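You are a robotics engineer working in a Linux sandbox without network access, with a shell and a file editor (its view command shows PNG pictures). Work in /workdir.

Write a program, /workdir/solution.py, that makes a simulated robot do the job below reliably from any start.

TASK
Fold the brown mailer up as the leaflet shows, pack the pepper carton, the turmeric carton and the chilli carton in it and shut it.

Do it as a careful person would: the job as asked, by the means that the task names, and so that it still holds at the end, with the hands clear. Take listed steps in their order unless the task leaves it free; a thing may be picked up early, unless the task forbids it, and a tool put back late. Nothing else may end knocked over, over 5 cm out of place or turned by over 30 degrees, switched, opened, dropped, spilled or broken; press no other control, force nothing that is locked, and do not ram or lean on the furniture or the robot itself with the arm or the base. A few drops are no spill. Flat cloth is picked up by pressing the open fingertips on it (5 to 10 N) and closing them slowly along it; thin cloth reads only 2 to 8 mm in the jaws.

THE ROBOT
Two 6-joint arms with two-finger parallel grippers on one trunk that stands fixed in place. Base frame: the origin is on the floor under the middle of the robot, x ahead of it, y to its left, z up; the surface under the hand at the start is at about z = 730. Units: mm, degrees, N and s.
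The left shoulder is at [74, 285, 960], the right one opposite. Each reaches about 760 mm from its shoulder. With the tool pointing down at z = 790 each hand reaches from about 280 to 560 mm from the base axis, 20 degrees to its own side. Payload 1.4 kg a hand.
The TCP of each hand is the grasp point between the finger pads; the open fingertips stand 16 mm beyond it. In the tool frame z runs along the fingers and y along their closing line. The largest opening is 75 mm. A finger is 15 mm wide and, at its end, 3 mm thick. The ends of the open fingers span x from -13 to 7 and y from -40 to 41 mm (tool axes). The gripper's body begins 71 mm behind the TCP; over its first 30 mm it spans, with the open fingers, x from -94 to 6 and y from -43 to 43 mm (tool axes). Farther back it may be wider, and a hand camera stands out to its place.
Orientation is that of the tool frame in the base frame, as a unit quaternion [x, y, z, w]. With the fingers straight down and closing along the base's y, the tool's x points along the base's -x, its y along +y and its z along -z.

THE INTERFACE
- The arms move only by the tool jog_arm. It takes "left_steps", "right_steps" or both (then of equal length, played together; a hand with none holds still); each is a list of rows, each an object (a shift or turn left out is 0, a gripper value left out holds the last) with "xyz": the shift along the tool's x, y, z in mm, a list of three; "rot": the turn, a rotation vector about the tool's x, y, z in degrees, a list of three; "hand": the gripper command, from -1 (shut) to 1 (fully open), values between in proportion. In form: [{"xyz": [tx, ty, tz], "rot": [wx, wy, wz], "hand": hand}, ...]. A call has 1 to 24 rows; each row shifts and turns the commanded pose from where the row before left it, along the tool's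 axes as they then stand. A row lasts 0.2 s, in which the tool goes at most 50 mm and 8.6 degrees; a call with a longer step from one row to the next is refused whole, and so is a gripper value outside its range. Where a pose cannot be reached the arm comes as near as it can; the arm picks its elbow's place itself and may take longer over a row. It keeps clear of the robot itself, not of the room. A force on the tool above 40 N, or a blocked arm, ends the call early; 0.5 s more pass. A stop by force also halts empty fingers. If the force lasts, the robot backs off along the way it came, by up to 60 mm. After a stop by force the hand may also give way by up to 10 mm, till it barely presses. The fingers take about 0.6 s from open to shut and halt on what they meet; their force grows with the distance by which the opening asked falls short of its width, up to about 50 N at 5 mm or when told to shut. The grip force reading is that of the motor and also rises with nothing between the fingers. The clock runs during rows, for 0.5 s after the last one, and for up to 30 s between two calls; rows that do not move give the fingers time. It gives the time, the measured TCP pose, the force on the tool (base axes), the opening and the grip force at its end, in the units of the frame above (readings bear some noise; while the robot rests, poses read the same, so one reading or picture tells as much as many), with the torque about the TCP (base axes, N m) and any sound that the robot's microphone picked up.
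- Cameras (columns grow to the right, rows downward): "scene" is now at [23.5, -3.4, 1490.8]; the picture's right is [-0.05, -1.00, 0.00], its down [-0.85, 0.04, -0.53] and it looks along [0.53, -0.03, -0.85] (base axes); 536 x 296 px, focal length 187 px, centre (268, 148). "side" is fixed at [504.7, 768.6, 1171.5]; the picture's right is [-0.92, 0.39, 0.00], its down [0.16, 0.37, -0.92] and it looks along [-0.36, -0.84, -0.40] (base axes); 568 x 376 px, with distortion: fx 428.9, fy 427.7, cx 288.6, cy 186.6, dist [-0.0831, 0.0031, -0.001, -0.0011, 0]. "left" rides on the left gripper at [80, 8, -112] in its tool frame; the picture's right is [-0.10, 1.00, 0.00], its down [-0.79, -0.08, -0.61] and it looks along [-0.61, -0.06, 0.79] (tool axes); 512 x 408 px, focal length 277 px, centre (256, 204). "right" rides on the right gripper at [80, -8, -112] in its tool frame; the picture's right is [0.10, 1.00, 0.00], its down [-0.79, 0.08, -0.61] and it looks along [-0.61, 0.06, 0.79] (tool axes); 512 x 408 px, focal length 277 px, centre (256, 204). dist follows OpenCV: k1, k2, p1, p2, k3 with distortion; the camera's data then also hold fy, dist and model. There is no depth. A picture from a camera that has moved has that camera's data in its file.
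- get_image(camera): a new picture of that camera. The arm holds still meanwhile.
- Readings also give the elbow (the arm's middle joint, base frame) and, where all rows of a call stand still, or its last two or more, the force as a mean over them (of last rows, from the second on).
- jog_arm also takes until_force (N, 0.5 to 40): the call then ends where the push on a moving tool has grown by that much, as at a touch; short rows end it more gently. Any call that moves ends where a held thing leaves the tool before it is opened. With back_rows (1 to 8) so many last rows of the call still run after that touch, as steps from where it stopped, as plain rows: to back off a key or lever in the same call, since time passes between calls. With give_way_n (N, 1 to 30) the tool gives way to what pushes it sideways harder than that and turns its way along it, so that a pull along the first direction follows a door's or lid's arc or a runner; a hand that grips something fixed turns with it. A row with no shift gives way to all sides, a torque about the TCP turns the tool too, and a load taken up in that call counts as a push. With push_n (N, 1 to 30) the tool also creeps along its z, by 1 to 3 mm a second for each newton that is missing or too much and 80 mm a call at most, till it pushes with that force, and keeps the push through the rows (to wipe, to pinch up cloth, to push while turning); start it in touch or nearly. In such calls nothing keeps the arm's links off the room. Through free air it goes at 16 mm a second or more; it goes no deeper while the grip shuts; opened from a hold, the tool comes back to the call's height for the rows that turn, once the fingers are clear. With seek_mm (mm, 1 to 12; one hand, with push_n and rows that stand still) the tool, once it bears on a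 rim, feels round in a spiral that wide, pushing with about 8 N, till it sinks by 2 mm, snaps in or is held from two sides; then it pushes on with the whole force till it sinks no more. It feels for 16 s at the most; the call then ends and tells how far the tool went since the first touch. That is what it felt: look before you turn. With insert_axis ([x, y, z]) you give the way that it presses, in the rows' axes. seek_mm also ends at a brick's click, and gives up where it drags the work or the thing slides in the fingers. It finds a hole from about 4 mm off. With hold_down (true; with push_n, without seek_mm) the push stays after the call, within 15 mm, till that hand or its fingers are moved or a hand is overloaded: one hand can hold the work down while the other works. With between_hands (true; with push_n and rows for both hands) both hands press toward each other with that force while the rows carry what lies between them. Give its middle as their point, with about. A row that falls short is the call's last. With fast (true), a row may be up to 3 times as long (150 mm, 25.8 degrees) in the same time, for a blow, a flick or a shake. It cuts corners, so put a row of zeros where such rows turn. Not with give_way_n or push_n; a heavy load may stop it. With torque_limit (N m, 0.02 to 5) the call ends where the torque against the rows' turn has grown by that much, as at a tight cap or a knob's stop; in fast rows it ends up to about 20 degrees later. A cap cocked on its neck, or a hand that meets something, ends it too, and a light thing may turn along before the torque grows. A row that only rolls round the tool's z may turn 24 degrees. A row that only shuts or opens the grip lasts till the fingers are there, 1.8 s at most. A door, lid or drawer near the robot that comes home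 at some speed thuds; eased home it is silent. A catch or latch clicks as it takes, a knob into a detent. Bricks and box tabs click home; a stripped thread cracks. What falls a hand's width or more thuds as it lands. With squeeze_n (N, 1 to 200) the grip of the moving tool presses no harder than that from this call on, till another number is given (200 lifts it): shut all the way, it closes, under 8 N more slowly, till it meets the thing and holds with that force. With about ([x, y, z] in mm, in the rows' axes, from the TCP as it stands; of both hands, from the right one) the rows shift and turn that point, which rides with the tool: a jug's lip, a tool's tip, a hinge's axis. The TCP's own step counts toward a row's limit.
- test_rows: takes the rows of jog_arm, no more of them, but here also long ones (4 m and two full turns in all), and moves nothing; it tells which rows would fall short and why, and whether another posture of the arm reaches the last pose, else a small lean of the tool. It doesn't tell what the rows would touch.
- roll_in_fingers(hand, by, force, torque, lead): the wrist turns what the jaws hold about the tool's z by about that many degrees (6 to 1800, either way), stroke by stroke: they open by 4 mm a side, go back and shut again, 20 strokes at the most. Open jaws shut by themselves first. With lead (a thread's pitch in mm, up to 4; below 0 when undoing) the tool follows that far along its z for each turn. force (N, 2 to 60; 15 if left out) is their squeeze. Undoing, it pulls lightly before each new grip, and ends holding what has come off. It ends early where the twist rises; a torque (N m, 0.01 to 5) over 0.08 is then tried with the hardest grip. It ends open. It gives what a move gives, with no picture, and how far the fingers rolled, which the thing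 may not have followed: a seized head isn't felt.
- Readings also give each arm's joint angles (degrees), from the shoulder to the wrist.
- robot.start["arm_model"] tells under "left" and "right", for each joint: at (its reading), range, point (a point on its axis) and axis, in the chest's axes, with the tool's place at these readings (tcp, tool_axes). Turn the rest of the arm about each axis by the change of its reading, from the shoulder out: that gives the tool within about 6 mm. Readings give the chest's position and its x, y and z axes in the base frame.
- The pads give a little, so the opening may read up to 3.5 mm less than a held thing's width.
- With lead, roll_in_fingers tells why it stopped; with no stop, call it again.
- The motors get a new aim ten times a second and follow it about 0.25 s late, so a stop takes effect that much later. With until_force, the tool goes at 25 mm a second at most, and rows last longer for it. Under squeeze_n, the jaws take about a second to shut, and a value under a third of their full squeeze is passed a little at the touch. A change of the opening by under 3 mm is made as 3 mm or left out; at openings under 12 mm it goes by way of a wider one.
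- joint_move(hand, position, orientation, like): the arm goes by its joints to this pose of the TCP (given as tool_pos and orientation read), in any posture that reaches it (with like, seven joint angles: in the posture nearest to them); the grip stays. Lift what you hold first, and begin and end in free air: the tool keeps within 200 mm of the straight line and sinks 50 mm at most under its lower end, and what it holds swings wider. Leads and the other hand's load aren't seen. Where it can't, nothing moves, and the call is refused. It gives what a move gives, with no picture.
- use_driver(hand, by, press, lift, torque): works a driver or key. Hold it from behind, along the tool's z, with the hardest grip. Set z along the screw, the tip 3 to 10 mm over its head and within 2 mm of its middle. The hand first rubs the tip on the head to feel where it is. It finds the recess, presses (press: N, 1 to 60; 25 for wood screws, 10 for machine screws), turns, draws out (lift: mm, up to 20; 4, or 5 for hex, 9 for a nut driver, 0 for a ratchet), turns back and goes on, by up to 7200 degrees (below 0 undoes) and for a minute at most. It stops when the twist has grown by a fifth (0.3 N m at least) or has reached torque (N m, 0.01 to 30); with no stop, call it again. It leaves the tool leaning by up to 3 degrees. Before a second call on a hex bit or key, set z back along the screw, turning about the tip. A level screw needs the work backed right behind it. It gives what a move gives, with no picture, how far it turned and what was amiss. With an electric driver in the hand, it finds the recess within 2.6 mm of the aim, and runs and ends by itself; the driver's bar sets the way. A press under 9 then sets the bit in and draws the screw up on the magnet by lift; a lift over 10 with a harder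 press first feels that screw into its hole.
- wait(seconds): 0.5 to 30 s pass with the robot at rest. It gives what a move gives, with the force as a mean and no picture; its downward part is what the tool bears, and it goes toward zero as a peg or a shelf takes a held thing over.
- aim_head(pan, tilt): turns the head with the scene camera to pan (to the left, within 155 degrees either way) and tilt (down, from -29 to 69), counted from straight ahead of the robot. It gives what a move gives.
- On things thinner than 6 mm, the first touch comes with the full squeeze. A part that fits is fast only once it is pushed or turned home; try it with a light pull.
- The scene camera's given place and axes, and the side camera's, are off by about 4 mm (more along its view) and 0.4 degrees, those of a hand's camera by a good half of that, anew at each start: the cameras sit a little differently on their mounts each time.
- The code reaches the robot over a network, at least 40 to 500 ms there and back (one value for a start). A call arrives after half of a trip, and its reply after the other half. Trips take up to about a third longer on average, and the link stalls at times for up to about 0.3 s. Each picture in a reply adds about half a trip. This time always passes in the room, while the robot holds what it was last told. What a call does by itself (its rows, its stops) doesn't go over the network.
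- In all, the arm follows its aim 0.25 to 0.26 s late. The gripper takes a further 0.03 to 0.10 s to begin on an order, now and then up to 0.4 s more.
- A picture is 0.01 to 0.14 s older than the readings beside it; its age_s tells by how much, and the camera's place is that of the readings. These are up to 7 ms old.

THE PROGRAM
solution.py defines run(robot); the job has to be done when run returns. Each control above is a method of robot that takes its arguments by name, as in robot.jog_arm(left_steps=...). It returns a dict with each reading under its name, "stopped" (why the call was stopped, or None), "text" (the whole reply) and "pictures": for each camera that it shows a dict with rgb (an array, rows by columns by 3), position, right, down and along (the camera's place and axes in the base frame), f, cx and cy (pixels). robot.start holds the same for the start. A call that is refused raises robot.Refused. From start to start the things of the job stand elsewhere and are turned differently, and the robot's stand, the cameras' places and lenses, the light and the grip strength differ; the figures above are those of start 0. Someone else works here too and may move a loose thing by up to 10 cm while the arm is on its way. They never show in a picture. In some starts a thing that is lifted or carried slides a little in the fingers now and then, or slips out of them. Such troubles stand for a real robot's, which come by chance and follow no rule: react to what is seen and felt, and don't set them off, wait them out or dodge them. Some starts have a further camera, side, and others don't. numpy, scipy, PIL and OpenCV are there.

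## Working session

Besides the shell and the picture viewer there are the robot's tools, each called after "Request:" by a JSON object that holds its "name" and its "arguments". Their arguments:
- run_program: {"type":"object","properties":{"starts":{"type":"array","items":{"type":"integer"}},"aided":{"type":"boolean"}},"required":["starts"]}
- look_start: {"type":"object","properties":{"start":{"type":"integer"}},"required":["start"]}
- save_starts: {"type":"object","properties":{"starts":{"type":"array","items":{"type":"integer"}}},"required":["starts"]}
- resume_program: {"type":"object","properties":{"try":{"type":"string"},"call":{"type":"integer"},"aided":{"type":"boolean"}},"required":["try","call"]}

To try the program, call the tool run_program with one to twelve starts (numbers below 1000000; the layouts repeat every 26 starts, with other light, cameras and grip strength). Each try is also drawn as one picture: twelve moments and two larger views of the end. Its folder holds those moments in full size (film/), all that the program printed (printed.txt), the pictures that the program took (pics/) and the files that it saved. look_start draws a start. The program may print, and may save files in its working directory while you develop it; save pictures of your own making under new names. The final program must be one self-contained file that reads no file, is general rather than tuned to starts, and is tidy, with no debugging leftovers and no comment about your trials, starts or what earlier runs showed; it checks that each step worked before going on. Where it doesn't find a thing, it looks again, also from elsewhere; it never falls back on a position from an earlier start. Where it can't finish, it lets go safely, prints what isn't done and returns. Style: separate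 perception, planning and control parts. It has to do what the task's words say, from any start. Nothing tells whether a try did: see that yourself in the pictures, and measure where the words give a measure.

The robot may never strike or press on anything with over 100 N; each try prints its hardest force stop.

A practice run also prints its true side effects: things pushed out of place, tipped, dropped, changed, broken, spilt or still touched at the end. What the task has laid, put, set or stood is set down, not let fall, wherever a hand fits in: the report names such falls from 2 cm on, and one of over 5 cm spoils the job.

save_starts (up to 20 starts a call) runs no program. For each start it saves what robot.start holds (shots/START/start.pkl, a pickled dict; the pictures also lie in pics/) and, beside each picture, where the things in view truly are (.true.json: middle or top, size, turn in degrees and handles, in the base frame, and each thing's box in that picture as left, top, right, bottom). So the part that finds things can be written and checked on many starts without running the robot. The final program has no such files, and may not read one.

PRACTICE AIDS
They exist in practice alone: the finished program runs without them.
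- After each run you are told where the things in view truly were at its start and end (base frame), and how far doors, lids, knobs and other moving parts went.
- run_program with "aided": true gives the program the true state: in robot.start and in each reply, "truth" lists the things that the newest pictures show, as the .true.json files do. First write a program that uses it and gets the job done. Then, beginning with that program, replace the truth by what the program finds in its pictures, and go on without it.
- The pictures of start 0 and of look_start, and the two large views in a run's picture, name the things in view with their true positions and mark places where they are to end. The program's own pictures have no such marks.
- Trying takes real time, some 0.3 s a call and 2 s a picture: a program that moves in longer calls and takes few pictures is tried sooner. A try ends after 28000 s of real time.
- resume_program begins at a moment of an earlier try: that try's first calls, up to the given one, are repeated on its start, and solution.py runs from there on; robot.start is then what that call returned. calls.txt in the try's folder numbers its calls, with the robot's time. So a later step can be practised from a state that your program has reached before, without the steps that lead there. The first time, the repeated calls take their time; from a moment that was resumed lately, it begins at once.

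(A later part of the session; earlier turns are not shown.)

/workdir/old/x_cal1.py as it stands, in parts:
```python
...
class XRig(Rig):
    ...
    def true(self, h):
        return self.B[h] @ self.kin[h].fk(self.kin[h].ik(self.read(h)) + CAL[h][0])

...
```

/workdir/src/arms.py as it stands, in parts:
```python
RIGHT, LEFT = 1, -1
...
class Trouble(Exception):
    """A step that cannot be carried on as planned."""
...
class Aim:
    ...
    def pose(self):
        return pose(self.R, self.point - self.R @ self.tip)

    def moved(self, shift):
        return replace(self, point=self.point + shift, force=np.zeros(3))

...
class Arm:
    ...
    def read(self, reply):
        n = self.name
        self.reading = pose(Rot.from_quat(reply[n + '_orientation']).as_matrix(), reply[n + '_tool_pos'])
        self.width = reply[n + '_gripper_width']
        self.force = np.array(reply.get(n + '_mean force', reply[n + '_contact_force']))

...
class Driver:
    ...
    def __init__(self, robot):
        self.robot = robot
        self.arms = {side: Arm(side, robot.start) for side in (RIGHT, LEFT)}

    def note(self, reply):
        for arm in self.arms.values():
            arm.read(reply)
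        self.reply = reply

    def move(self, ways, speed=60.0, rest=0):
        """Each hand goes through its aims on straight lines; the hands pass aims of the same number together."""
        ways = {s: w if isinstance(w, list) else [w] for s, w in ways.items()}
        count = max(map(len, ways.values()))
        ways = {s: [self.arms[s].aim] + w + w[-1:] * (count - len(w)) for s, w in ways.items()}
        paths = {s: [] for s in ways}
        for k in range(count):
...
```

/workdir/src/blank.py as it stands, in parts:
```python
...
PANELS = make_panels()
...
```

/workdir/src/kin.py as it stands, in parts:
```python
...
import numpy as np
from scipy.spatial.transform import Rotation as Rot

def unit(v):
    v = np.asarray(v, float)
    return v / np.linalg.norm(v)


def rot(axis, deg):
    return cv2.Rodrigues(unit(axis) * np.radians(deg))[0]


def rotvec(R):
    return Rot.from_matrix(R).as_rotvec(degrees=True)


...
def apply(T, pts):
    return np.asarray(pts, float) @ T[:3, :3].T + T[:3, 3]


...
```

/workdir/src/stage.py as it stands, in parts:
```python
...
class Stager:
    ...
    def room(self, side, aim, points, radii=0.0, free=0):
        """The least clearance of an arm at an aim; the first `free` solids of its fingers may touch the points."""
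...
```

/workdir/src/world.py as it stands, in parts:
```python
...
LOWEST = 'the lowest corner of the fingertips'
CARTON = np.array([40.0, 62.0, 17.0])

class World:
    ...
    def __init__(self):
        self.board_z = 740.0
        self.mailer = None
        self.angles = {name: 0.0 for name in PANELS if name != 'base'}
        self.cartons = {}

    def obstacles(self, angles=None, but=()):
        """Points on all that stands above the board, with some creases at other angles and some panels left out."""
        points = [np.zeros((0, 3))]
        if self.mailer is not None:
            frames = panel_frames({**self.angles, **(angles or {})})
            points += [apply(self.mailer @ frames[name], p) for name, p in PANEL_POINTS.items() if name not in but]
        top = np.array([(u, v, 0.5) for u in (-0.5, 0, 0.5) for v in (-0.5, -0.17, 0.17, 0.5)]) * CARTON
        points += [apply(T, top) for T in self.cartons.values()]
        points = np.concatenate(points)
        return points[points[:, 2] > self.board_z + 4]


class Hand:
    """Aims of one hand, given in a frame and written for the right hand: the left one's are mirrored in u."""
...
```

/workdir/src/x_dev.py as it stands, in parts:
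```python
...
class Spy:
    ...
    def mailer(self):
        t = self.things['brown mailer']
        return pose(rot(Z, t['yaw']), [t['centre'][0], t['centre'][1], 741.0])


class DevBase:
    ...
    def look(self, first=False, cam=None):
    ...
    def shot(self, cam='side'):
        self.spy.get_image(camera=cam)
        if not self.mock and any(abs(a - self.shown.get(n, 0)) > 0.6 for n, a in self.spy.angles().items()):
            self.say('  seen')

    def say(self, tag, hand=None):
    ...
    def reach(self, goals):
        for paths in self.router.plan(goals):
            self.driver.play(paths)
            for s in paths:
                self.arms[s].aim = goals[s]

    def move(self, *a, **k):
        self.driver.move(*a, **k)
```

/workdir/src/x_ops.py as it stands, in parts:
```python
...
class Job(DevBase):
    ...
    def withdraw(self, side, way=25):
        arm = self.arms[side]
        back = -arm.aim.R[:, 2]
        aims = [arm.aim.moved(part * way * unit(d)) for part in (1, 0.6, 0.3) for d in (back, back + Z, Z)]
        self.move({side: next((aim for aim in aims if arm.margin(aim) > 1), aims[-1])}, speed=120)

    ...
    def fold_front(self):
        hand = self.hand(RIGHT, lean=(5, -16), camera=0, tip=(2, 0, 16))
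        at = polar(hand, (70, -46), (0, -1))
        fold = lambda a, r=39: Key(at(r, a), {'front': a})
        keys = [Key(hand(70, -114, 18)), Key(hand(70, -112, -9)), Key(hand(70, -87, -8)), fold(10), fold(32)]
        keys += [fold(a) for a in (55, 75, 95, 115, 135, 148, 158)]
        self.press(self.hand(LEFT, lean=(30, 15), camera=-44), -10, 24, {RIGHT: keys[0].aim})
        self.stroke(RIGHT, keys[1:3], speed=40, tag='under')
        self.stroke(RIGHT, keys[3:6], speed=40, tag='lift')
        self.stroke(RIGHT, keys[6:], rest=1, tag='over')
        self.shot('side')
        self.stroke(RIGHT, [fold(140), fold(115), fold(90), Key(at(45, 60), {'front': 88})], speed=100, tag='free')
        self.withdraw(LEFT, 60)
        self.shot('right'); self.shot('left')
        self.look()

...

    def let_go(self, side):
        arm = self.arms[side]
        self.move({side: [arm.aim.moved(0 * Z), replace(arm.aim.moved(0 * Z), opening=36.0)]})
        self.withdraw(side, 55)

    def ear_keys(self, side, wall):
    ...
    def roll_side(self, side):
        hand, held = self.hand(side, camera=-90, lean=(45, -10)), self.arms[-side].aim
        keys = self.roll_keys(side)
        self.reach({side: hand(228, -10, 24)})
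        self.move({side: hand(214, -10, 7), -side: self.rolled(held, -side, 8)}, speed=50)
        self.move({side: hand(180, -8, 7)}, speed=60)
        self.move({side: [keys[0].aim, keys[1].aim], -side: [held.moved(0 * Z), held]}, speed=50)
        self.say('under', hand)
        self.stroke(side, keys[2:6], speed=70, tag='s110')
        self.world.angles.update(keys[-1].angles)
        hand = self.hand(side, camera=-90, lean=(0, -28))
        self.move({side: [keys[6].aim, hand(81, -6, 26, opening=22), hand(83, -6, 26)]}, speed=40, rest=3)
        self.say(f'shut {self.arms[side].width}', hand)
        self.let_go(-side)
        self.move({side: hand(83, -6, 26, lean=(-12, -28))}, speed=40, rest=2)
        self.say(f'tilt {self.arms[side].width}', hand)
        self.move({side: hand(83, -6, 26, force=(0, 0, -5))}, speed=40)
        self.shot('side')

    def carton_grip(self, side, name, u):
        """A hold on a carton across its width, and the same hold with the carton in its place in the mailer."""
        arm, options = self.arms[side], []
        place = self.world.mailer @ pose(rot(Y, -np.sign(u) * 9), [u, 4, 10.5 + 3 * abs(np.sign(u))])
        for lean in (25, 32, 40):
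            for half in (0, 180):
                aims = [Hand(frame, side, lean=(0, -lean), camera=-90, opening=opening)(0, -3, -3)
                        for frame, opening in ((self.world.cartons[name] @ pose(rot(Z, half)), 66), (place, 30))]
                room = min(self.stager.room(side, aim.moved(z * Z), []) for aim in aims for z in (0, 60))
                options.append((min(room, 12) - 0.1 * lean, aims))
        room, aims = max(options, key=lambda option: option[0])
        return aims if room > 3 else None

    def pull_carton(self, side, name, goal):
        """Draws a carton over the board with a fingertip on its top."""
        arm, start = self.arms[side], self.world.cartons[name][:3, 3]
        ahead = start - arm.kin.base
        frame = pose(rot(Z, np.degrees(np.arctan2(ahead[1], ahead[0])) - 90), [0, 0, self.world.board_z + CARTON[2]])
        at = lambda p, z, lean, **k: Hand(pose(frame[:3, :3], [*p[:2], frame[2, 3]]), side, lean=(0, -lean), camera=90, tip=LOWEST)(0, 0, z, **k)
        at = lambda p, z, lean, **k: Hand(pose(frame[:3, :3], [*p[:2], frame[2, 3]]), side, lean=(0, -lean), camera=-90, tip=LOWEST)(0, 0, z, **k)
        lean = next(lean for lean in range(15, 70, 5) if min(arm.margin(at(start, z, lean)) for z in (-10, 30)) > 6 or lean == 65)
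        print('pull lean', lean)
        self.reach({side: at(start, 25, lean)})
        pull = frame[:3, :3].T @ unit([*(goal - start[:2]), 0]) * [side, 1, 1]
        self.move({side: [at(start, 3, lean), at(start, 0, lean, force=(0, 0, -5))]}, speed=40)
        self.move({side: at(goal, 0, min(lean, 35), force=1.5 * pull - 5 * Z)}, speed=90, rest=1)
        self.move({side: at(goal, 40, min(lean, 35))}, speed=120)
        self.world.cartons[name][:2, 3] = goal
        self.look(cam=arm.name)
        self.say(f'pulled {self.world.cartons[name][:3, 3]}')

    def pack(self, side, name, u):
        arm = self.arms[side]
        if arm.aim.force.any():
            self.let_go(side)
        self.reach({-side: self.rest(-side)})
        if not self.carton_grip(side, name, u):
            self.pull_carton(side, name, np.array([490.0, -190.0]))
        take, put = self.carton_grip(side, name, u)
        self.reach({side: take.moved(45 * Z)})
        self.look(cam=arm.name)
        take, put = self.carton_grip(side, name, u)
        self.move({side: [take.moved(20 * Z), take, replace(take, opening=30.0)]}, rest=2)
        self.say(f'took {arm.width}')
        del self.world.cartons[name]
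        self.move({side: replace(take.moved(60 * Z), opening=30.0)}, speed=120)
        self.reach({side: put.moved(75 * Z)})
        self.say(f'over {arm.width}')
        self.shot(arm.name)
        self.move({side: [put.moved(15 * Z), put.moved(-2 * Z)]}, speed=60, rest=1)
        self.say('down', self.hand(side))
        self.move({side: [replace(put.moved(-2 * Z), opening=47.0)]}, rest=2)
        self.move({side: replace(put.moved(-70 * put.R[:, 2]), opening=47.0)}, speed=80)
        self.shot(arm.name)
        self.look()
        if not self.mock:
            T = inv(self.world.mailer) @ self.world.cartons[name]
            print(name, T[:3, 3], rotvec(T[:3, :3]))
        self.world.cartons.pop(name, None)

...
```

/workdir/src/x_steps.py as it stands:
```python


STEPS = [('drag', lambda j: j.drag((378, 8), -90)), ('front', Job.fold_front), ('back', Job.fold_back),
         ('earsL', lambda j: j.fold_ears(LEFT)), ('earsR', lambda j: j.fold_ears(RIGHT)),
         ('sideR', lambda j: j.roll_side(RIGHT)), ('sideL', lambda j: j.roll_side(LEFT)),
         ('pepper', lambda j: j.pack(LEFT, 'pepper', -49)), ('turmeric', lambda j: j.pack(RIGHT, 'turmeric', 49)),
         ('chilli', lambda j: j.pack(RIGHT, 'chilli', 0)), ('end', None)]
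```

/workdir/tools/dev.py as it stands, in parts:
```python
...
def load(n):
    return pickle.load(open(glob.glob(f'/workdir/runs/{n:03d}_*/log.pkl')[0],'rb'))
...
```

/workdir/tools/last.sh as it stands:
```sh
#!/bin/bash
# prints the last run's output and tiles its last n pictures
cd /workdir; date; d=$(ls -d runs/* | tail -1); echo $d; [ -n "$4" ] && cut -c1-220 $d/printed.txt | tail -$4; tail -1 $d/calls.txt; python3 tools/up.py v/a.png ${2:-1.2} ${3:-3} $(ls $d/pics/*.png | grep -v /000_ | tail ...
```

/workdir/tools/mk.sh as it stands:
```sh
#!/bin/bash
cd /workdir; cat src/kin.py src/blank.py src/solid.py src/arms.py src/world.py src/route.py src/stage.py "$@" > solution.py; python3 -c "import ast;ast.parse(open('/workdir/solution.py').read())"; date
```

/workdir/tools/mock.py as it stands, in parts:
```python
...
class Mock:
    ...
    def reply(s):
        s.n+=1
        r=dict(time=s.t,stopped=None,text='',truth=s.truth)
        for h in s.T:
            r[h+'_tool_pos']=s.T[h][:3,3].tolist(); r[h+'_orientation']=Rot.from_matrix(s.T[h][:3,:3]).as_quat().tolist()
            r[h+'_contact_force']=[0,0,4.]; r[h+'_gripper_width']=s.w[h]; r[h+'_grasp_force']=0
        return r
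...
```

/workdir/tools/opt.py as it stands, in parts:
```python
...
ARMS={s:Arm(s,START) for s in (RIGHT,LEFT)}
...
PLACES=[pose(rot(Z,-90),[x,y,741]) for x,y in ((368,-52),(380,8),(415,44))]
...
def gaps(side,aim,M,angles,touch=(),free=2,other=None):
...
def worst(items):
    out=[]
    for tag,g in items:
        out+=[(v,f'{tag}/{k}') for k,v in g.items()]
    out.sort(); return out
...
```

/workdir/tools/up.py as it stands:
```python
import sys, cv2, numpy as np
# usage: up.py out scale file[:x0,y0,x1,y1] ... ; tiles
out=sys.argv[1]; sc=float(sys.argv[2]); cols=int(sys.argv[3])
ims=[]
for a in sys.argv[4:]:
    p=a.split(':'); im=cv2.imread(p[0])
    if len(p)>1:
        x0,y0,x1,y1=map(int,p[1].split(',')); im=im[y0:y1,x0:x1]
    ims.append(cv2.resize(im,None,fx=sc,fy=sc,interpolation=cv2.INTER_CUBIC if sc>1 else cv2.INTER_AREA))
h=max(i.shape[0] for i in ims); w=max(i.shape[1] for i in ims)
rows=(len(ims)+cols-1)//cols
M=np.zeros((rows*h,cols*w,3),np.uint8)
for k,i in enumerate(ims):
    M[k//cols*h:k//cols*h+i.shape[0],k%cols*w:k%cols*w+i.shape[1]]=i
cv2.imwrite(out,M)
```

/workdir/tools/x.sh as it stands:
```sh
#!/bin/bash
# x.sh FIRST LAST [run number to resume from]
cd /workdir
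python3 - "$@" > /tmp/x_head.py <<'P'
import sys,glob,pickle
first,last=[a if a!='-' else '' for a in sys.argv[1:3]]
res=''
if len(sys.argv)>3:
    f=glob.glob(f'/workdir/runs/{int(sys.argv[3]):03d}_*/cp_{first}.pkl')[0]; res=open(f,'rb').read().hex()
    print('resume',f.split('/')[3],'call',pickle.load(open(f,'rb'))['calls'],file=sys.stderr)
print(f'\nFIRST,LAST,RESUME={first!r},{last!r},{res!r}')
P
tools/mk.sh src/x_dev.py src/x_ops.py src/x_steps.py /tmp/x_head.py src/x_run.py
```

```bash
cd /workdir && cat > /tmp/p.py <<'E'
exec(open('/workdir/tools/opt.py').read())
import json,glob
def things(n):
    T={}
    for f in glob.glob(f'/workdir/shots/{n}/pics/*.true.json'):
        for t in json.load(open(f))['things']: T[t['name']]=t
    return T
for n in range(26):
    T=things(n); s=f'{n:2d}'
    for name,side in (('pepper',LEFT),('turmeric',RIGHT),('chilli',RIGHT)):
        t=T[name+' carton']; s+=f" | {name[0]} {np.hypot(*(np.array(t['centre'])-ARMS[side].kin.base)[:2]):.0f}"
        for half in (0,180):
            F=pose(rot(Z,t['yaw']+half),t['centre']); ok=[]
            for lean in range(-40,61,5):
                a=Hand(F,side,lean=(0,-lean),camera=-90,opening=66)(0,-3,-3)
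                if min(ST.room(side,a.moved(z*Z),[]) for z in (0,45))>5: ok.append(lean)
            s+=f' {ok[0]}..{ok[-1]}' if ok else ' -'
    print(s)
for M in PLACES:
  for side,u in ((LEFT,-49),(RIGHT,49),(RIGHT,0),(LEFT,0)):
    place = M @ pose(rot(Y, -np.sign(u) * 9), [u, 4, 10.5 + 3 * abs(np.sign(u))])
    A={k:90 for k in PANELS}; A.update(back=77,lid=0,tuck=0,wingR=18,wingL=0)
    print(side,u,[(lean,[(k,round(v)) for v,k in worst([('',gaps(side,Hand(place,side,lean=(0,-lean),camera=-90,opening=44)(0,-3,-3),M,A))])[:2]]) for lean in (10,20,30,40)])
E
python3 /tmp/p.py
```

```text
 0 | p 216 -35..45 -35..20 | t 160 -35..-15 - | c 308 - -35..35
 1 | p 203 -35..5 - | t 505 0..50 -35..10 | c 636 35..50 -
 2 | p 349 -30..50 - | t 665 - - | c 654 - -
 3 | p 263 -35..20 -35..50 | t 531 - 15..50 | c 635 - -
 4 | p 360 -30..50 - | t 550 -35..-5 25..50 | c 637 35..50 -
 5 | p 253 -35..50 -35..20 | t 562 20..50 - | c 694 - -
 6 | p 307 -30..0 - | t 611 - 40..50 | c 702 - -
 7 | p 257 - -35..-15 | t 478 - -5..50 | c 558 - 20..50
 8 | p 285 -35..30 - | t 687 - - | c 582 - 25..50
 9 | p 255 -35..20 - | t 578 25..50 - | c 659 - -
10 | p 219 - - | t 486 - 0..50 | c 570 - 20..50
11 | p 227 - -35..15 | t 634 - - | c 628 - 35..50
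12 | p 214 -35..-5 - | t 506 - 5..50 | c 422 - -10..50
13 | p 332 - - | t 559 - 20..50 | c 558 - 20..50
14 | p 199 - -35..-10 | t 649 - 40..50 | c 532 -35..-30 15..50
15 | p 168 - -35..-15 | t 542 -35..-5 20..50 | c 589 - -
16 | p 184 - -35..0 | t 544 15..50 - | c 609 35..50 -
17 | p 180 - -35..-10 | t 591 - 35..50 | c 471 - 0..50
18 | p 280 -35..30 -35..50 | t 617 50..50 - | c 712 - -
19 | p 313 - -35..40 | t 520 - 10..50 | c 618 40..50 -
20 | p 188 -35..45 -35..20 | t 652 - - | c 700 50..50 -
21 | p 186 - -35..-10 | t 609 30..50 - | c 420 - -10..50
22 | p 270 -35..50 -35..15 | t 553 -35..-5 25..50 | c 718 - -
23 | p 337 -35..10 -35..50 | t 675 - - | c 652 - -
24 | p 215 -35..-5 35..35 | t 513 - 10..50 | c 606 - 30..50
25 | p 150 -35..-30 - | t 566 - 20..50 | c 671 - 50..50
-1 -49 [(10, [('/lid:body', -6), ('/tuck:j5', 0)]), (20, [('/topL:f3', 0), ('/innerL:f3', 0)]), (30, [('/innerL:f3', -1), ('/topL:f3', -1)]), (40, [('/innerL:f3', -1), ('/topL:f3', -1)])]
1 49 [(10, [('/tuck:j5', -6), ('/lid:body', -6)]), (20, [('/topR:f3', 0), ('/innerR:f3', 0)]), (30, [('/topR:f3', -1), ('/innerR:f3', -1)]), (40, [('/front:f4', -1), ('/topR:f3', -1)])]
1 0 [(10, [('/lid:body', -4), ('/tuck:j5', -1)]), (20, [('/lid:body', 14), ('/front:f4', 22)]), (30, [('/front:f4', 11), ('/lid:f4', 30)]), (40, [('/front:f4', 0), ('/topR:f4', 35)])]
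-1 0 [(10, [('/lid:body', -4), ('/tuck:j5', 4)]), (20, [('/lid:body', 14), ('/front:f4', 22)]), (30, [('/front:f4', 11), ('/lid:f4', 30)]), (40, [('/front:f4', 0), ('/innerL:f4', 35)])]
-1 -49 [(10, [('/lid:body', -6), ('/tuck:j5', -4)]), (20, [('/topL:f3', 0), ('/innerL:f3', 0)]), (30, [('/innerL:f3', -1), ('/topL:f3', -1)]), (40, [('/innerL:f3', -1), ('/topL:f3', -1)])]
1 49 [(10, [('/lid:body', -6), ('/tuck:j5', -4)]), (20, [('/topR:f3', 0), ('/innerR:f3', 0)]), (30, [('/topR:f3', -1), ('/innerR:f3', -1)]), (40, [('/front:f4', -1), ('/topR:f3', -1)])]
1 0 [(10, [('/lid:body', -4), ('/tuck:j5', 1)]), (20, [('/lid:body', 14), ('/front:f4', 22)]), (30, [('/front:f4', 11), ('/lid:f4', 30)]), (40, [('/front:f4', 0), ('/innerL:f4', 35)])]
-1 0 [(10, [('/lid:body', -4), ('/tuck:j5', 0)]), (20, [('/lid:body', 14), ('/front:f4', 22)]), (30, [('/front:f4', 11), ('/lid:f4', 30)]), (40, [('/front:f4', 0), ('/innerL:f4', 35)])]
-1 -49 [(10, [('/tuck:j5', -7), ('/lid:body', -6)]), (20, [('/topL:f3', 0), ('/innerL:f3', 0)]), (30, [('/innerL:f3', -1), ('/topL:f3', -1)]), (40, [('/innerL:f3', -1), ('/topL:f3', -1)])]
1 49 [(10, [('/lid:body', -6), ('/tuck:j5', -3)]), (20, [('/topR:f3', 0), ('/innerR:f3', 0)]), (30, [('/topR:f3', -1), ('/innerR:f3', -1)]), (40, [('/front:f4', -1), ('/topR:f3', -1)])]
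1 0 [(10, [('/lid:body', -4), ('/tuck:j5', 2)]), (20, [('/lid:body', 14), ('/front:f4', 22)]), (30, [('/front:f4', 11), ('/lid:f4', 30)]), (40, [('/front:f4', 0), ('/innerL:f4', 35)])]
-1 0 [(10, [('/lid:body', -4), ('/tuck:j5', -2)]), (20, [('/lid:body', 14), ('/front:f4', 22)]), (30, [('/front:f4', 11), ('/lid:f4', 30)]), (40, [('/front:f4', 0), ('/innerL:f4', 35)])]
```

```bash
cd /workdir && cat > /tmp/p2.py <<'E'
exec(open('/workdir/tools/opt.py').read())
side=LEFT
print('   '+' '.join(f'{y:4d}' for y in range(380,-101,-40)))
for x in range(560,199,-30):
    row=f'{x:3d}'
    for y in range(380,-101,-40):
        n=0
        for yaw in range(0,180,15):
            n+=any(min(ST.room(side,Hand(pose(rot(Z,yaw+half),[x,y,748]),side,lean=(0,-lean),camera=-90,opening=66)(0,-3,-3).moved(z*Z),[]) for z in (0,45))>5 for half in (0,180) for lean in (22,30))
        row+=f' {n:4d}'
    print(row)
E
python3 /tmp/p2.py
```

```text
    380  340  300  260  220  180  140  100   60   20  -20  -60 -100
560   12   12   12   12   12   12   12   10    9    7    6    2    0
530   12   12   12   12   12   12   12   12   11    9    8    6    2
500   12   12   12   12   12   12   12   12   12   12   10    8    6
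470   12   12   12   12   12   12   12   12   12   12   12   10    7
440   12   12   12   12   12   12   12   12   12   12   12   12    9
410   12   12   12   12   12   12   12   12   12   12   12   12   11
380   12   12   12   12   12   12   12   12   12   12   12   12   12
350   12   12   12   12   12   12   12   12   12   12   12   12   12
320   12   12   12   12   12   12   12   12   12   12   12   12   12
290    7    5    5    5    6    7    7    7    8    8    8    9    9
260    2    2    2    2    2    4    6    7    7    7    8    8    8
230    0    0    0    0    0    0    0    0    0    0    1    1    1
200    0    0    0    0    0    0    0    0    0    0    0    0    0
```

```bash
cd /workdir && python3 - <<'E'
s=open('src/x_ops.py').read()
i=s.index('    def carton_grip('); j=s.index("    def pack(")
new='''    def carton_grip(self, side, name, u):
        """A hold on a carton across its width, and the same hold with the carton in its place in the mailer."""
        place = self.world.mailer @ pose(rot(Y, -np.sign(u) * 11), [u, 4, 10.5 + 4 * abs(np.sign(u))])
        things, options = self.world.obstacles(but=[name]), []
        for lean in (22, 27, 33):
            for half in (0, 180):
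                aims = [Hand(frame, side, lean=(0, -lean), camera=-90, opening=opening)(0, -3, -2)
                        for frame, opening in ((self.world.cartons[name] @ pose(rot(Z, half)), 66), (place, 30))]
                room = min(self.stager.room(side, aims[0].moved(z * Z), things) for z in (0, 45))
                options.append((min(room, 12) - 0.1 * abs(lean - 25), aims))
        room, aims = max(options, key=lambda option: option[0])
        return aims if room > 4 else None

    def free_spot(self, side, name):
        """A place on the board to which a carton can be drawn straight, and where the hand can take it however it lies."""
        start, base = self.world.cartons[name][:2, 3], self.arms[side].kin.base[:2]
        spots = np.stack(np.meshgrid(np.arange(320, 600, 10.0), np.arange(-420, 421, 10.0)), -1).reshape(-1, 2)
        things = cKDTree(self.world.obstacles(but=[name])[:, :2])
        lines = start + (spots - start)[:, None] * np.linspace(0.2, 1, 9)[:, None]
        room = np.min([spots[:, 0] - 320, 515 - np.linalg.norm(spots - base, axis=1), self.world.board_margin(spots) - 38,
                       things.query(spots)[0] - 70, things.query(lines)[0].min(1) - min(45, things.query(start)[0] - 5)], axis=0)
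        length = np.linalg.norm(spots - start, axis=1)
        return spots[np.argmax(np.minimum(room, 25) - 0.04 * length - 99 * (length < 30))]

    def pull_carton(self, side, name, goal):
        """Draws a carton over the board with a fingertip on its top."""
        arm, top = self.arms[side], self.world.board_z + CARTON[2]
        ends, things = np.array([[*self.world.cartons[name][:2, 3], top], [*goal, top]]), self.world.obstacles(but=[name])

        def finger(point, lean, camera):
            out = point - arm.kin.base
            hand = Hand(pose(rot(Z, np.degrees(np.arctan2(out[1], out[0])) - 90), point), side, lean, camera, LOWEST)
            room = min(self.stager.room(side, hand(0, 0, z), things) for z in (-6, 30))
            return min(room, 14) - 0.05 * np.hypot(*lean) - 0.02 * abs(camera + 90), hand

        leans = [(u, v) for u in (0, -25, 25) for v in range(-60, 41, 10)]
        pairs = [[max((finger(end, lean, camera) for lean in leans), key=lambda f: f[0]) for end in ends] for camera in (-90, -30, -150, 10)]
        (room, first), (_, last) = max(pairs, key=lambda pair: min(pair[0][0], pair[1][0]))
        print('pull', ends, room, first.usual, last.usual)
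        press = -6 * Z + 2 * unit(ends[1] - ends[0])
        self.reach({side: first(0, 0, 25)})
        self.move({side: [first(0, 0, 3), first(0, 0, 0, force=(0, 0, -6))]}, speed=40)
        self.move({side: replace(last(0, 0, 0), force=press)}, speed=90, rest=1)
        self.move({side: last(0, 0, 30)}, speed=120)
        self.world.cartons[name][:2, 3] = goal
        self.look(cam=arm.name)
        self.say(f'pulled {self.world.cartons[name][:3, 3]} {rotvec(self.world.cartons[name][:3, :3])}')

'''
s=s[:i]+new+s[j:]
s=s.replace('''        if not self.carton_grip(side, name, u):
            self.pull_carton(side, name, np.array([490.0, -190.0]))
''','''        while not self.carton_grip(side, name, u):
            self.pull_carton(side, name, self.free_spot(side, name))
''')
s=s.replace('''        self.let_go(-side)
        self.move({side: hand(83, -6, 26, lean=(-12, -28))}''','''        self.let_go(-side, aside=50)
        self.move({side: hand(83, -6, 26, lean=(-12, -28))}''')
s=s.replace('''    def let_go(self, side):
        arm = self.arms[side]
        self.move({side: [arm.aim.moved(0 * Z), replace(arm.aim.moved(0 * Z), opening=36.0)]})
        self.withdraw(side, 55)
''','''    def let_go(self, side, aside=0.0):
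        loose = replace(self.arms[side].aim.moved(0 * Z), opening=30.0)
        clear = loose.moved(-45 * loose.R[:, 2])
        self.move({side: [replace(loose, opening=0.0), loose, clear, clear.moved(10 * Z + aside * side * self.world.mailer[:3, 0])]}, speed=100)
''')
s=s.replace("'pepper', -49","'pepper', -48")
open('src/x_ops.py','w').write(s)
s=open('src/world.py').read()
s=s.replace("points += [apply(T, top) for T in self.cartons.values()]","points += [apply(T, top) for name, T in self.cartons.items() if name not in but]")
s=s.replace('''        self.board_z = 740.0
''','''        self.board_z = 740.0
        self.board = pose(rot(Z, -45), [449, 53, 740])
''').replace('''    def obstacles(''','''    def board_margin(self, points):
        """How far inside the board's edge these points are."""
        return (BOARD / 2 - np.abs((points - self.board[:2, 3]) @ self.board[:2, :2])).min(-1)

    def obstacles(''').replace("CARTON = np","BOARD = np.array([900.0, 360.0])\nCARTON = np")
open('src/world.py','w').write(s)
s=open('src/kin.py').read().replace("from scipy.spatial.transform","from scipy.spatial import cKDTree\nfrom scipy.spatial.transform")
open('src/kin.py','w').write(s)
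E
sed -i "s/-49/-48/; s/, 49/, 48/" src/x_steps.py; tools/x.sh sideR chilli 25 && python3 tools/mock.py down tilt | tail -22
```

```text
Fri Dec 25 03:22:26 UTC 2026
  5   10s s110.0          r[innerR:f0:1] l[front:f1:-3 fearL:f3:-2] 
  6   10s s110.1          r[innerR:f0:4] l[front:f1:-3 fearL:f3:-2] 
  7   11s s110.2          r[innerR:f0:2] l[front:f1:-3 fearL:f3:-2] 
  8   12s s110.3          r[innerR:f0:-1] l[front:f1:-3 fearL:f3:-2] 
  9   15s shut 0.0        r[fearR:f0:-2 outerR:f1:-3 topR:f1:-3 innerR:f1:-2] l[front:f1:-3 fearL:f3:-2] 
 11   19s tilt 0.0        r[fearR:f1:-2 outerR:f0:-1 topR:f1:-3 innerR:f1:-2] 
== sideL
 17   29s under           r[fearR:f2:-2 outerR:f0:-1 topR:f2:-5 innerR:f2:-5] 
 18   31s s110.0          r[fearR:f2:-2 outerR:f0:-1 topR:f2:-5 innerR:f2:-5] l[innerL:f0:0] 
 19   31s s110.1          r[fearR:f2:-2 outerR:f0:-1 topR:f2:-5 innerR:f2:-5] l[innerL:f0:-0] 
 20   32s s110.2          r[fearR:f2:-2 outerR:f0:-1 topR:f2:-5 innerR:f2:-5] l[innerL:f0:2] 
 21   33s s110.3          r[fearR:f2:-2 outerR:f0:-1 topR:f2:-5 innerR:f2:-5] l[innerL:f0:3] 
 22   36s shut 0.0        r[fearR:f2:-2 outerR:f0:-1 topR:f2:-5 innerR:f2:-5] l[fearL:f0:-2 outerL:f1:-2 topL:f1:-3 innerL:f1:-3]   !!arms=20j5
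 24   40s tilt 0.0        l[fearL:f1:-2 outerL:f2:-1 topL:f1:-3 innerL:f1:-2]   !!arms=21j5
== pepper
pull [[256. 247. 757.]
 [350. 250. 757.]] 13.5 {'lean': (0, 10), 'camera': -90, 'tip': 'the lowest corner of the fingertips', 'opening': 0.0} {'lean': (0, 0), 'camera': -90, 'tip': 'the lowest corner of the fingertips', 'opening': 0.0}
== turmeric
== chilli
pull [[ 677. -146.  757.]
 [ 530. -180.  757.]] 12.0 {'lean': (0, -40), 'camera': -90, 'tip': 'the lowest corner of the fingertips', 'opening': 0.0} {'lean': (0, -10), 'camera': -90, 'tip': 'the lowest corner of the fingertips', 'opening': 0.0}
time 115resume 025_start1 call 60
```

Request:
{"name": "resume_program", "arguments": {"try": "025_start1", "call": 60, "aided": true}}

```text
start 1: the program ran to its end; ended at 197 s after 25 calls; force stops 1, the hardest at 60 N; side effects: parcel is still touched; parcel right side is still touched; parcel left side is still touched; parcel left inner is still touched; picture: runs/028_start1/film.png
truly, at the start (base frame, mm): brown mailer middle [401.0, 5.0, 741.0], turned -45.0 degrees; pepper carton middle [256.0, 248.0, 748.0], turned -132.0 degrees; brown mailer inside top [404.0, 8.0, 742.0], turned -45.0 degrees; turmeric carton middle [552.0, -187.0, 748.0], turned -11.0 degrees; chilli carton middle [677.0, -146.0, 748.0], turned -64.0 degrees; brown mailer front wall middle [350.0, -46.0, 741.0], turned to 0.0 degrees (shut 90.0, open 0.0); brown mailer right front ear middle [424.0, -117.0, 741.0], turned to -0.0 degrees (shut 90.0, open 0.0); brown mailer left inner wall middle [282.0, 124.0, 741.0], turned to -0.0 degrees (shut 90.0, open 0.0); brown mailer left wall top middle [302.0, 104.0, 741.0], turned to -0.0 degrees (shut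 90.0, open 0.0); brown mailer left outer wall middle [322.0, 84.0, 741.0], turned to 0.0 degrees (shut 90.0, open 0.0); brown mailer left back ear middle [378.0, 128.0, 741.0], turned to 0.0 degrees (shut 90.0, open 0.0); brown mailer left front ear middle [278.0, 28.0, 741.0], turned to -0.0 degrees (shut 90.0, open 0.0); brown mailer left lid wing middle [434.0, 175.0, 741.0], turned to 0.0 degrees (shut 90.0, open 0.0); brown mailer right outer wall middle [480.0, -74.0, 741.0], turned to 0.0 degrees (shut 90.0, open 0.0); brown mailer right wall top middle [500.0, -94.0, 741.0], turned to -0.0 degrees (shut 90.0, open 0.0); brown mailer back wall middle [452.0, 56.0, 741.0], turned to -0.0 degrees (shut 90.0, open 0.0)
truly, at the end (base frame, mm): brown mailer middle [196.0, 175.0, 784.0], turned -103.0 degrees; pepper carton middle [217.0, 289.0, 748.0], turned -148.0 degrees; turmeric carton middle [552.0, -187.0, 748.0], turned -11.0 degrees; chilli carton middle [677.0, -146.0, 748.0], turned -64.0 degrees; brown mailer left inner wall middle [239.0, 248.0, 794.0], turned to 105.5 degrees (shut 90.0, open 0.0); brown mailer left outer wall middle [239.0, 253.0, 793.0], turned to 90.4 degrees (shut 90.0, open 0.0); brown mailer left front ear middle [228.0, 253.0, 822.0], turned to 89.9 degrees (shut 90.0, open 0.0); brown mailer left back ear middle [254.0, 247.0, 760.0], turned to 89.9 degrees (shut 90.0, open 0.0); brown mailer front wall middle [201.0, 174.0, 840.0], turned to 81.3 degrees (shut 90.0, open 0.0); brown mailer back wall middle [237.0, 165.0, 741.0], turned to 69.5 degrees (shut 90.0, open 0.0); brown mailer left lid wing middle [328.0, 243.0, 741.0], turned to 0.6 degrees (shut 90.0, open 0.0); brown mailer lid middle [306.0, 149.0, 742.0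], turned to 0.0 degrees (shut 90.0, open 0.0); brown mailer right front ear middle [191.0, 90.0, 823.0], turned to 88.4 degrees (shut 90.0, open 0.0); brown mailer right back ear middle [216.0, 83.0, 761.0], turned to 84.5 degrees (shut 90.0, open 0.0); brown mailer right inner wall middle [223.0, 71.0, 804.0], turned to 62.7 degrees (shut 90.0, open 0.0); brown mailer tuck flap middle [372.0, 134.0, 742.0], turned to -0.0 degrees (shut 90.0, open 0.0)
truly, parts that move: brown mailer front wall turns from 90 (shut) to 0 (open) degrees: 0 at the start, 0 to 90.1 on the way, 81.3 at the end; brown mailer right front ear turns from 90 (shut) to 0 (open) degrees: -0 at the start, -0 to 92.4 on the way, 88.4 at the end; brown mailer left inner wall turns from 90 (shut) to 0 (open) degrees: -0 at the start, -0 to 108.3 on the way, 105.5 at the end; brown mailer left wall top turns from 90 (shut) to 0 (open) degrees: -0 at the start, -0 to -0 on the way, -0 at the end; brown mailer left outer wall turns from 90 (shut) to 0 (open) degrees: 0 at the start, 0 to 90.5 on the way, 90.4 at the end; brown mailer left back ear turns from 90 (shut) to 0 (open) degrees: 0 at the start, 0 to 90.1 on the way, 89.9 at the end; brown mailer left front ear turns from 90 (shut) to 0 (open) degrees: -0 at the start, -0 to 92.4 on the way, 89.9 at the end; brown mailer left lid wing turns from 90 (shut) to 0 (open) degrees: 0 at the start, -0.9 to 0.6 on the way, 0.6 at the end
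== checkpoint sideR 60
#4 152s under M375,8,-90 front=90 fearR=92 innerL=1 topL=1 outerL=1 bearL=86 fearL=92 wingL=-1 outerR=23 topR=10 back=59 innerR=10 bearR=89 wingR=18 |r [167.6  -5.1  43.7] F[ 2.  2. -2.]
#5 156s s110 M375,8,-90 outerR=90 topR=89 innerR=25 bearR=90 |r [55.6 -7.9 45.5] F[ 1. -2.  3.]
#6 159s shut 5.8 M375,8,-90 fearR=90 topR=72 back=60 innerR=108 |r [84.9 -4.3 27.6] F[ 2. -2.  4.]
#8 163s tilt 7.5 M378,23,-92 tilt1 topR=80 innerR=100 |r [71.1 -5.1 28.3] F[ 3. -1.  7.]
#10 165s   seen M377,22,-91 tilt3 front=89 outerR=90 topR=73 innerR=107 bearR=89
== checkpoint sideL 70
#14 173s under M376,11,-90 tilt1 innerL=9 outerL=26 outerR=90 bearR=90 |l [165.4  -5.7  45.6] F[ 2.  3. -2.]
#15 177s s110 M376,11,-90 innerL=18 outerL=90 bearL=90 outerR=90 topR=72 innerR=108 bearR=89 |l [54.2 -9.1 46.4] F[ 2. -2.  3.]
#16 180s shut 6.0 M376,9,-90 innerL=108 outerL=90 bearL=89 fearL=89 |l [85.8 -5.  27.9] F[-1.  0.  4.]
#18 185s tilt 8.0 M379,-4,-89 front=88 fearR=88 innerL=100 outerL=90 bearL=90 outerR=52 topR=48 innerR=64 bearR=84 |l [73.6 -4.8 28.6] F[ 4. -2.  6.]
#20 186s   seen M378,-3,-90 tilt3 innerL=107 outerL=90 bearL=89
== checkpoint pepper 80
pull [[256. 247. 757.]
 [350. 250. 757.]] 13.5 {'lean': (0, 10), 'camera': -90, 'tip': 'the lowest corner of the fingertips', 'opening': 0.0} {'lean': (0, 0), 'camera': -90, 'tip': 'the lowest corner of the fingertips', 'opening': 0.0}
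TROUBLE stopped in row 3 (left hand): the force on the tool passed its limit at 60 N (the readings are from after the stop); the commanded pose is now the measured one
#24 196s trouble M196,175,-103 tilt69 front=81 innerL=105 outerL=90 bearL=90 wingL=1 outerR=51 back=69 innerR=63
```

View /workdir/runs/028_start1/film.png

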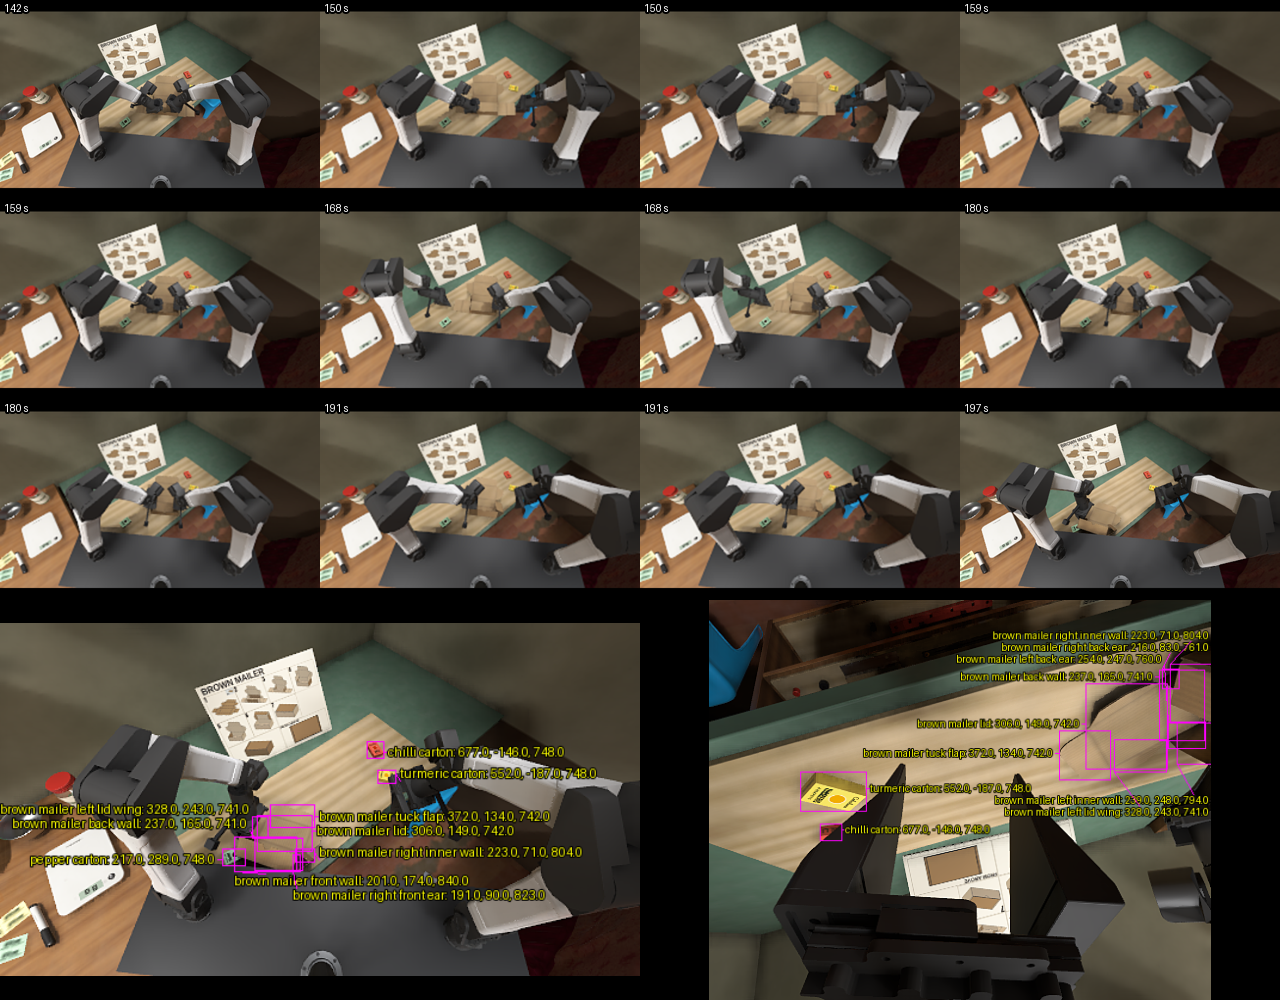

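```bash
cd /workdir && tail -8 runs/028_start1/calls.txt | cut -c1-200
```

```text
78 184.6 s jog_arm
79 185.8 s jog_arm
80 186.2 s get_image
81 188.5 s jog_arm
82 190.8 s jog_arm
83 194.8 s jog_arm
84 196.3 s jog_arm
85 196.6 s get_image
```

```bash
cd /workdir && python3 - <<'E'
s=open('src/x_ops.py').read()
a=s.index("        self.move({side: hand(83, -6, 26, lean=(-12, -28))}"); b=s.index("        self.shot('side')\n\n    def carton_grip")
s=s[:a]+'''        for tilt in (13, 18, 23, 28):
            self.move({side: hand(83, -6, 26, lean=(-tilt, -28), force=(2, 0, -10))}, speed=60, rest=1)
            self.say(f'tilt {tilt} {self.arms[side].width}', hand)
            if 'click' in self.driver.sounds():
                break
        else:
            if not self.mock: raise Trouble('no click')
        self.move({side: hand(83, -6, 26, force=(0, 0, -5))}, speed=60)
'''+s[b:]
open('src/x_ops.py','w').write(s)
s=open('src/arms.py').read()
s=s.replace("""for side in (RIGHT, LEFT)}

    def note""","""for side in (RIGHT, LEFT)}
        self.heard = ''

    def note""").replace("""        self.reply = reply
""","""        self.reply = reply
        self.heard += str(reply.get('heard') or '')

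    def sounds(self):
        \"\"\"What was heard since this was last asked.\"\"\"
        heard, self.heard = self.heard, ''
        return heard
""")
open('src/arms.py','w').write(s)
E
tools/x.sh sideR chilli 25 && python3 tools/mock.py | grep -E "tilt|TROU|time"
```

```text
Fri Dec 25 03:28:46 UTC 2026
 11   19s tilt 13 0.0     r[front:f4:5 fearR:f1:-2 outerR:f2:-4 topR:f2:-4 innerR:f1:-2] 
 12   21s tilt 18 0.0     r[front:f4:5 fearR:f2:-4 outerR:f2:-2 topR:f2:-4 innerR:f2:-4] 
 13   22s tilt 23 0.0     r[front:f4:5 fearR:f1:-2 outerR:f2:0 topR:f2:-2 innerR:f1:-3] 
 14   23s tilt 28 0.0     r[front:f4:5 fearR:f0:-1 outerR:f0:0 topR:f3:1 innerR:f0:-1]   !!arms=13j5
 27   45s tilt 13 0.0     l[front:f3:4 fearL:f1:-2 outerL:f2:-4 topL:f2:-4 innerL:f1:-2]   !!arms=21j5
 28   46s tilt 18 0.0     l[front:f4:4 fearL:f2:-4 outerL:f2:-3 topL:f2:-4 innerL:f2:-4] 
 29   47s tilt 23 0.0     l[front:f4:4 fearL:f1:-2 outerL:f0:-2 topL:f2:-3 innerL:f2:-2]   !!arms=21body
 30   49s tilt 28 0.0     l[front:f4:4 fearL:f0:-1 outerL:f0:1 topL:f2:2 innerL:f0:-1]   !!arms=6body
time 124resume 025_start1 call 60
```

Request:
{"name": "resume_program", "arguments": {"try": "025_start1", "call": 60, "aided": true}}

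```text
start 1: the program ran to its end; ended at 272 s after 66 calls; force stops 0; side effects: none; picture: runs/029_start1/film.png
truly, at the start (base frame, mm): brown mailer middle [401.0, 5.0, 741.0], turned -45.0 degrees; pepper carton middle [256.0, 248.0, 748.0], turned -132.0 degrees; brown mailer inside top [404.0, 8.0, 742.0], turned -45.0 degrees; turmeric carton middle [552.0, -187.0, 748.0], turned -11.0 degrees; chilli carton middle [677.0, -146.0, 748.0], turned -64.0 degrees; brown mailer front wall middle [350.0, -46.0, 741.0], turned to 0.0 degrees (shut 90.0, open 0.0); brown mailer right front ear middle [424.0, -117.0, 741.0], turned to -0.0 degrees (shut 90.0, open 0.0); brown mailer left inner wall middle [282.0, 124.0, 741.0], turned to -0.0 degrees (shut 90.0, open 0.0); brown mailer left wall top middle [302.0, 104.0, 741.0], turned to -0.0 degrees (shut 90.0, open 0.0); brown mailer left outer wall middle [322.0, 84.0, 741.0], turned to 0.0 degrees (shut 90.0, open 0.0); brown mailer left back ear middle [378.0, 128.0, 741.0], turned to 0.0 degrees (shut 90.0, open 0.0); brown mailer left front ear middle [278.0, 28.0, 741.0], turned to -0.0 degrees (shut 90.0, open 0.0); brown mailer left lid wing middle [434.0, 175.0, 741.0], turned to 0.0 degrees (shut 90.0, open 0.0); brown mailer right outer wall middle [480.0, -74.0, 741.0], turned to 0.0 degrees (shut 90.0, open 0.0); brown mailer right wall top middle [500.0, -94.0, 741.0], turned to -0.0 degrees (shut 90.0, open 0.0); brown mailer back wall middle [452.0, 56.0, 741.0], turned to -0.0 degrees (shut 90.0, open 0.0)
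truly, at the end (base frame, mm): brown mailer middle [377.0, -1.0, 741.0], turned -90.0 degrees; pepper carton middle [380.0, 52.0, 750.0], turned -93.0 degrees; brown mailer inside top [381.0, -1.0, 742.0], turned -90.0 degrees; turmeric carton middle [380.0, -53.0, 750.0], turned -91.0 degrees; chilli carton middle [380.0, 2.0, 750.0], turned -90.0 degrees; brown mailer front wall middle [331.0, -1.0, 767.0], turned to 88.9 degrees (shut 90.0, open 0.0); brown mailer left wall top middle [377.0, 83.0, 794.0], turned to 76.1 degrees (shut 90.0, open 0.0); brown mailer right wall top middle [377.0, -84.0, 793.0], turned to 81.0 degrees (shut 90.0, open 0.0); brown mailer left front ear middle [350.0, 83.0, 766.0], turned to 89.4 degrees (shut 90.0, open 0.0); brown mailer left inner wall middle [377.0, 80.0, 769.0], turned to 103.0 degrees (shut 90.0, open 0.0); brown mailer right front ear middle [350.0, -84.0, 766.0], turned to 89.4 degrees (shut 90.0, open 0.0); brown mailer right inner wall middle [377.0, -81.0, 768.0], turned to 98.1 degrees (shut 90.0, open 0.0); brown mailer left outer wall middle [377.0, 85.0, 767.0], turned to 89.6 degrees (shut 90.0, open 0.0); brown mailer right outer wall middle [377.0, -87.0, 767.0], turned to 89.5 degrees (shut 90.0, open 0.0); brown mailer back wall middle [436.0, -1.0, 764.0], turned to 59.7 degrees (shut 90.0, open 0.0); brown mailer left back ear middle [418.0, 83.0, 772.0], turned to 89.2 degrees (shut 90.0, open 0.0)
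truly, parts that move: brown mailer front wall turns from 90 (shut) to 0 (open) degrees: 0 at the start, 0 to 89.8 on the way, 88.9 at the end; brown mailer right front ear turns from 90 (shut) to 0 (open) degrees: -0 at the start, -0 to 92.4 on the way, 89.4 at the end; brown mailer left inner wall turns from 90 (shut) to 0 (open) degrees: -0 at the start, -0 to 108.1 on the way, 103 at the end; brown mailer left wall top turns from 90 (shut) to 0 (open) degrees: -0 at the start, -0 to 76.1 on the way, 76.1 at the end; brown mailer left outer wall turns from 90 (shut) to 0 (open) degrees: 0 at the start, 0 to 90.6 on the way, 89.6 at the end; brown mailer left back ear turns from 90 (shut) to 0 (open) degrees: 0 at the start, 0 to 90.2 on the way, 89.2 at the end; brown mailer left front ear turns from 90 (shut) to 0 (open) degrees: -0 at the start, -0 to 92.5 on the way, 89.4 at the end; brown mailer left lid wing turns from 90 (shut) to 0 (open) degrees: 0 at the start, -0.9 to 0 on the way, -0.9 at the end
== checkpoint sideR 60
#4 152s under M376,7,-90 front=90 fearR=92 innerL=1 topL=1 outerL=1 bearL=86 fearL=92 wingL=-1 outerR=23 topR=10 back=58 innerR=10 bearR=89 wingR=18 |r [167.8  -5.4  43.2] F[ 1.  2. -3.]
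#5 156s s110 M376,7,-90 outerR=90 topR=87 innerR=26 bearR=90 |r [55.2 -8.8 45.9] F[ 1. -0.  4.]
#6 159s shut 5.8 M376,7,-90 fearR=90 topR=72 back=59 innerR=108 |r [85.6 -4.1 27.9] F[-0.  0.  6.]
   SOUND ['heard: click']
#8 163s tilt 13 9.4 M378,15,-92 topR=88 innerR=93 |r [80.5 -6.5 25.6] F[ 5. -2. 16.]
#10 165s   seen M378,15,-91 tilt1 outerR=90 topR=82 innerR=98
== checkpoint sideL 70
#14 174s under M376,10,-90 tilt1 innerL=9 outerL=26 outerR=90 |l [165.4  -6.3  45.4] F[ 1.  2. -1.]
#15 178s s110 M377,10,-90 innerL=19 outerL=90 bearL=90 outerR=90 |l [54.1 -9.3 46.4] F[ 2. -1.  3.]
#16 181s shut 5.6 M377,8,-90 front=89 innerL=108 outerL=90 bearL=89 fearL=89 |l [84.4 -4.6 28. ] F[ 1. -1.  1.]
#18 185s tilt 13 8.2 M381,-4,-89 innerL=98 outerL=90 bearL=90 topR=81 bearR=89 |l [74.1 -6.3 25.8] F[ 5. -0. 16.]
   SOUND ['heard: click']
#19 186s tilt 18 10.7 M381,-5,-88 innerL=87 |l [74.8 -7.1 25.4] F[ 5. -2. 18.]
#21 188s   seen M377,-2,-91 tilt3 innerL=104 outerL=90 bearL=89
== checkpoint pepper 81
pull [[256. 247. 757.]
 [350. 250. 757.]] 13.5 {'lean': (0, 10), 'camera': -90, 'tip': 'the lowest corner of the fingertips', 'opening': 0.0} {'lean': (0, 0), 'camera': -90, 'tip': 'the lowest corner of the fingertips', 'opening': 0.0}
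#28 202s pulled [331. 248. 748.] [  -0.   -0. -128.] M377,0,-90 innerL=103 topL=76
#31 208s took 38.2 M377,0,-90 
#33 212s over 38.2 M377,0,-90 
#35 215s down M377,0,-90  |l [47.3  0.9 12.9] F[-1.  1.  0.]
pepper [-47.   2.   9.] [ 0.  0. -1.]
== checkpoint turmeric 98
#42 228s took 38.2 M377,0,-90 
#44 234s over 38.2 M377,0,-90 
#46 237s down M377,0,-90  |r [48.9  0.4 10.8] F[-0.  1.  2.]
turmeric [46.  2.  9.] [0. 0. 1.]
== checkpoint chilli 109
pull [[ 677. -146.  757.]
 [ 540. -200.  757.]] 12.0 {'lean': (0, -40), 'camera': -90, 'tip': 'the lowest corner of the fingertips', 'opening': 0.0} {'lean': (0, -10), 'camera': -90, 'tip': 'the lowest corner of the fingertips', 'opening': 0.0}
#55 254s pulled [ 577. -186.  748.] [  0.   0. -63.] M377,0,-90 
#58 259s took 38.2 M377,0,-90 
#60 265s over 38.2 M377,0,-90 
#62 268s down M377,0,-90  |r [0.7 0.1 7. ] F[ 1. -0.  2.]
chilli [-3.  3.  9.] [0. 0. 0.]
== checkpoint end 125
```

```bash
cd /workdir && tools/last.sh 12 0.8 4
```

```text
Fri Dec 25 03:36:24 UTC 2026
runs/029_start1
126 272.1 s get_image
```

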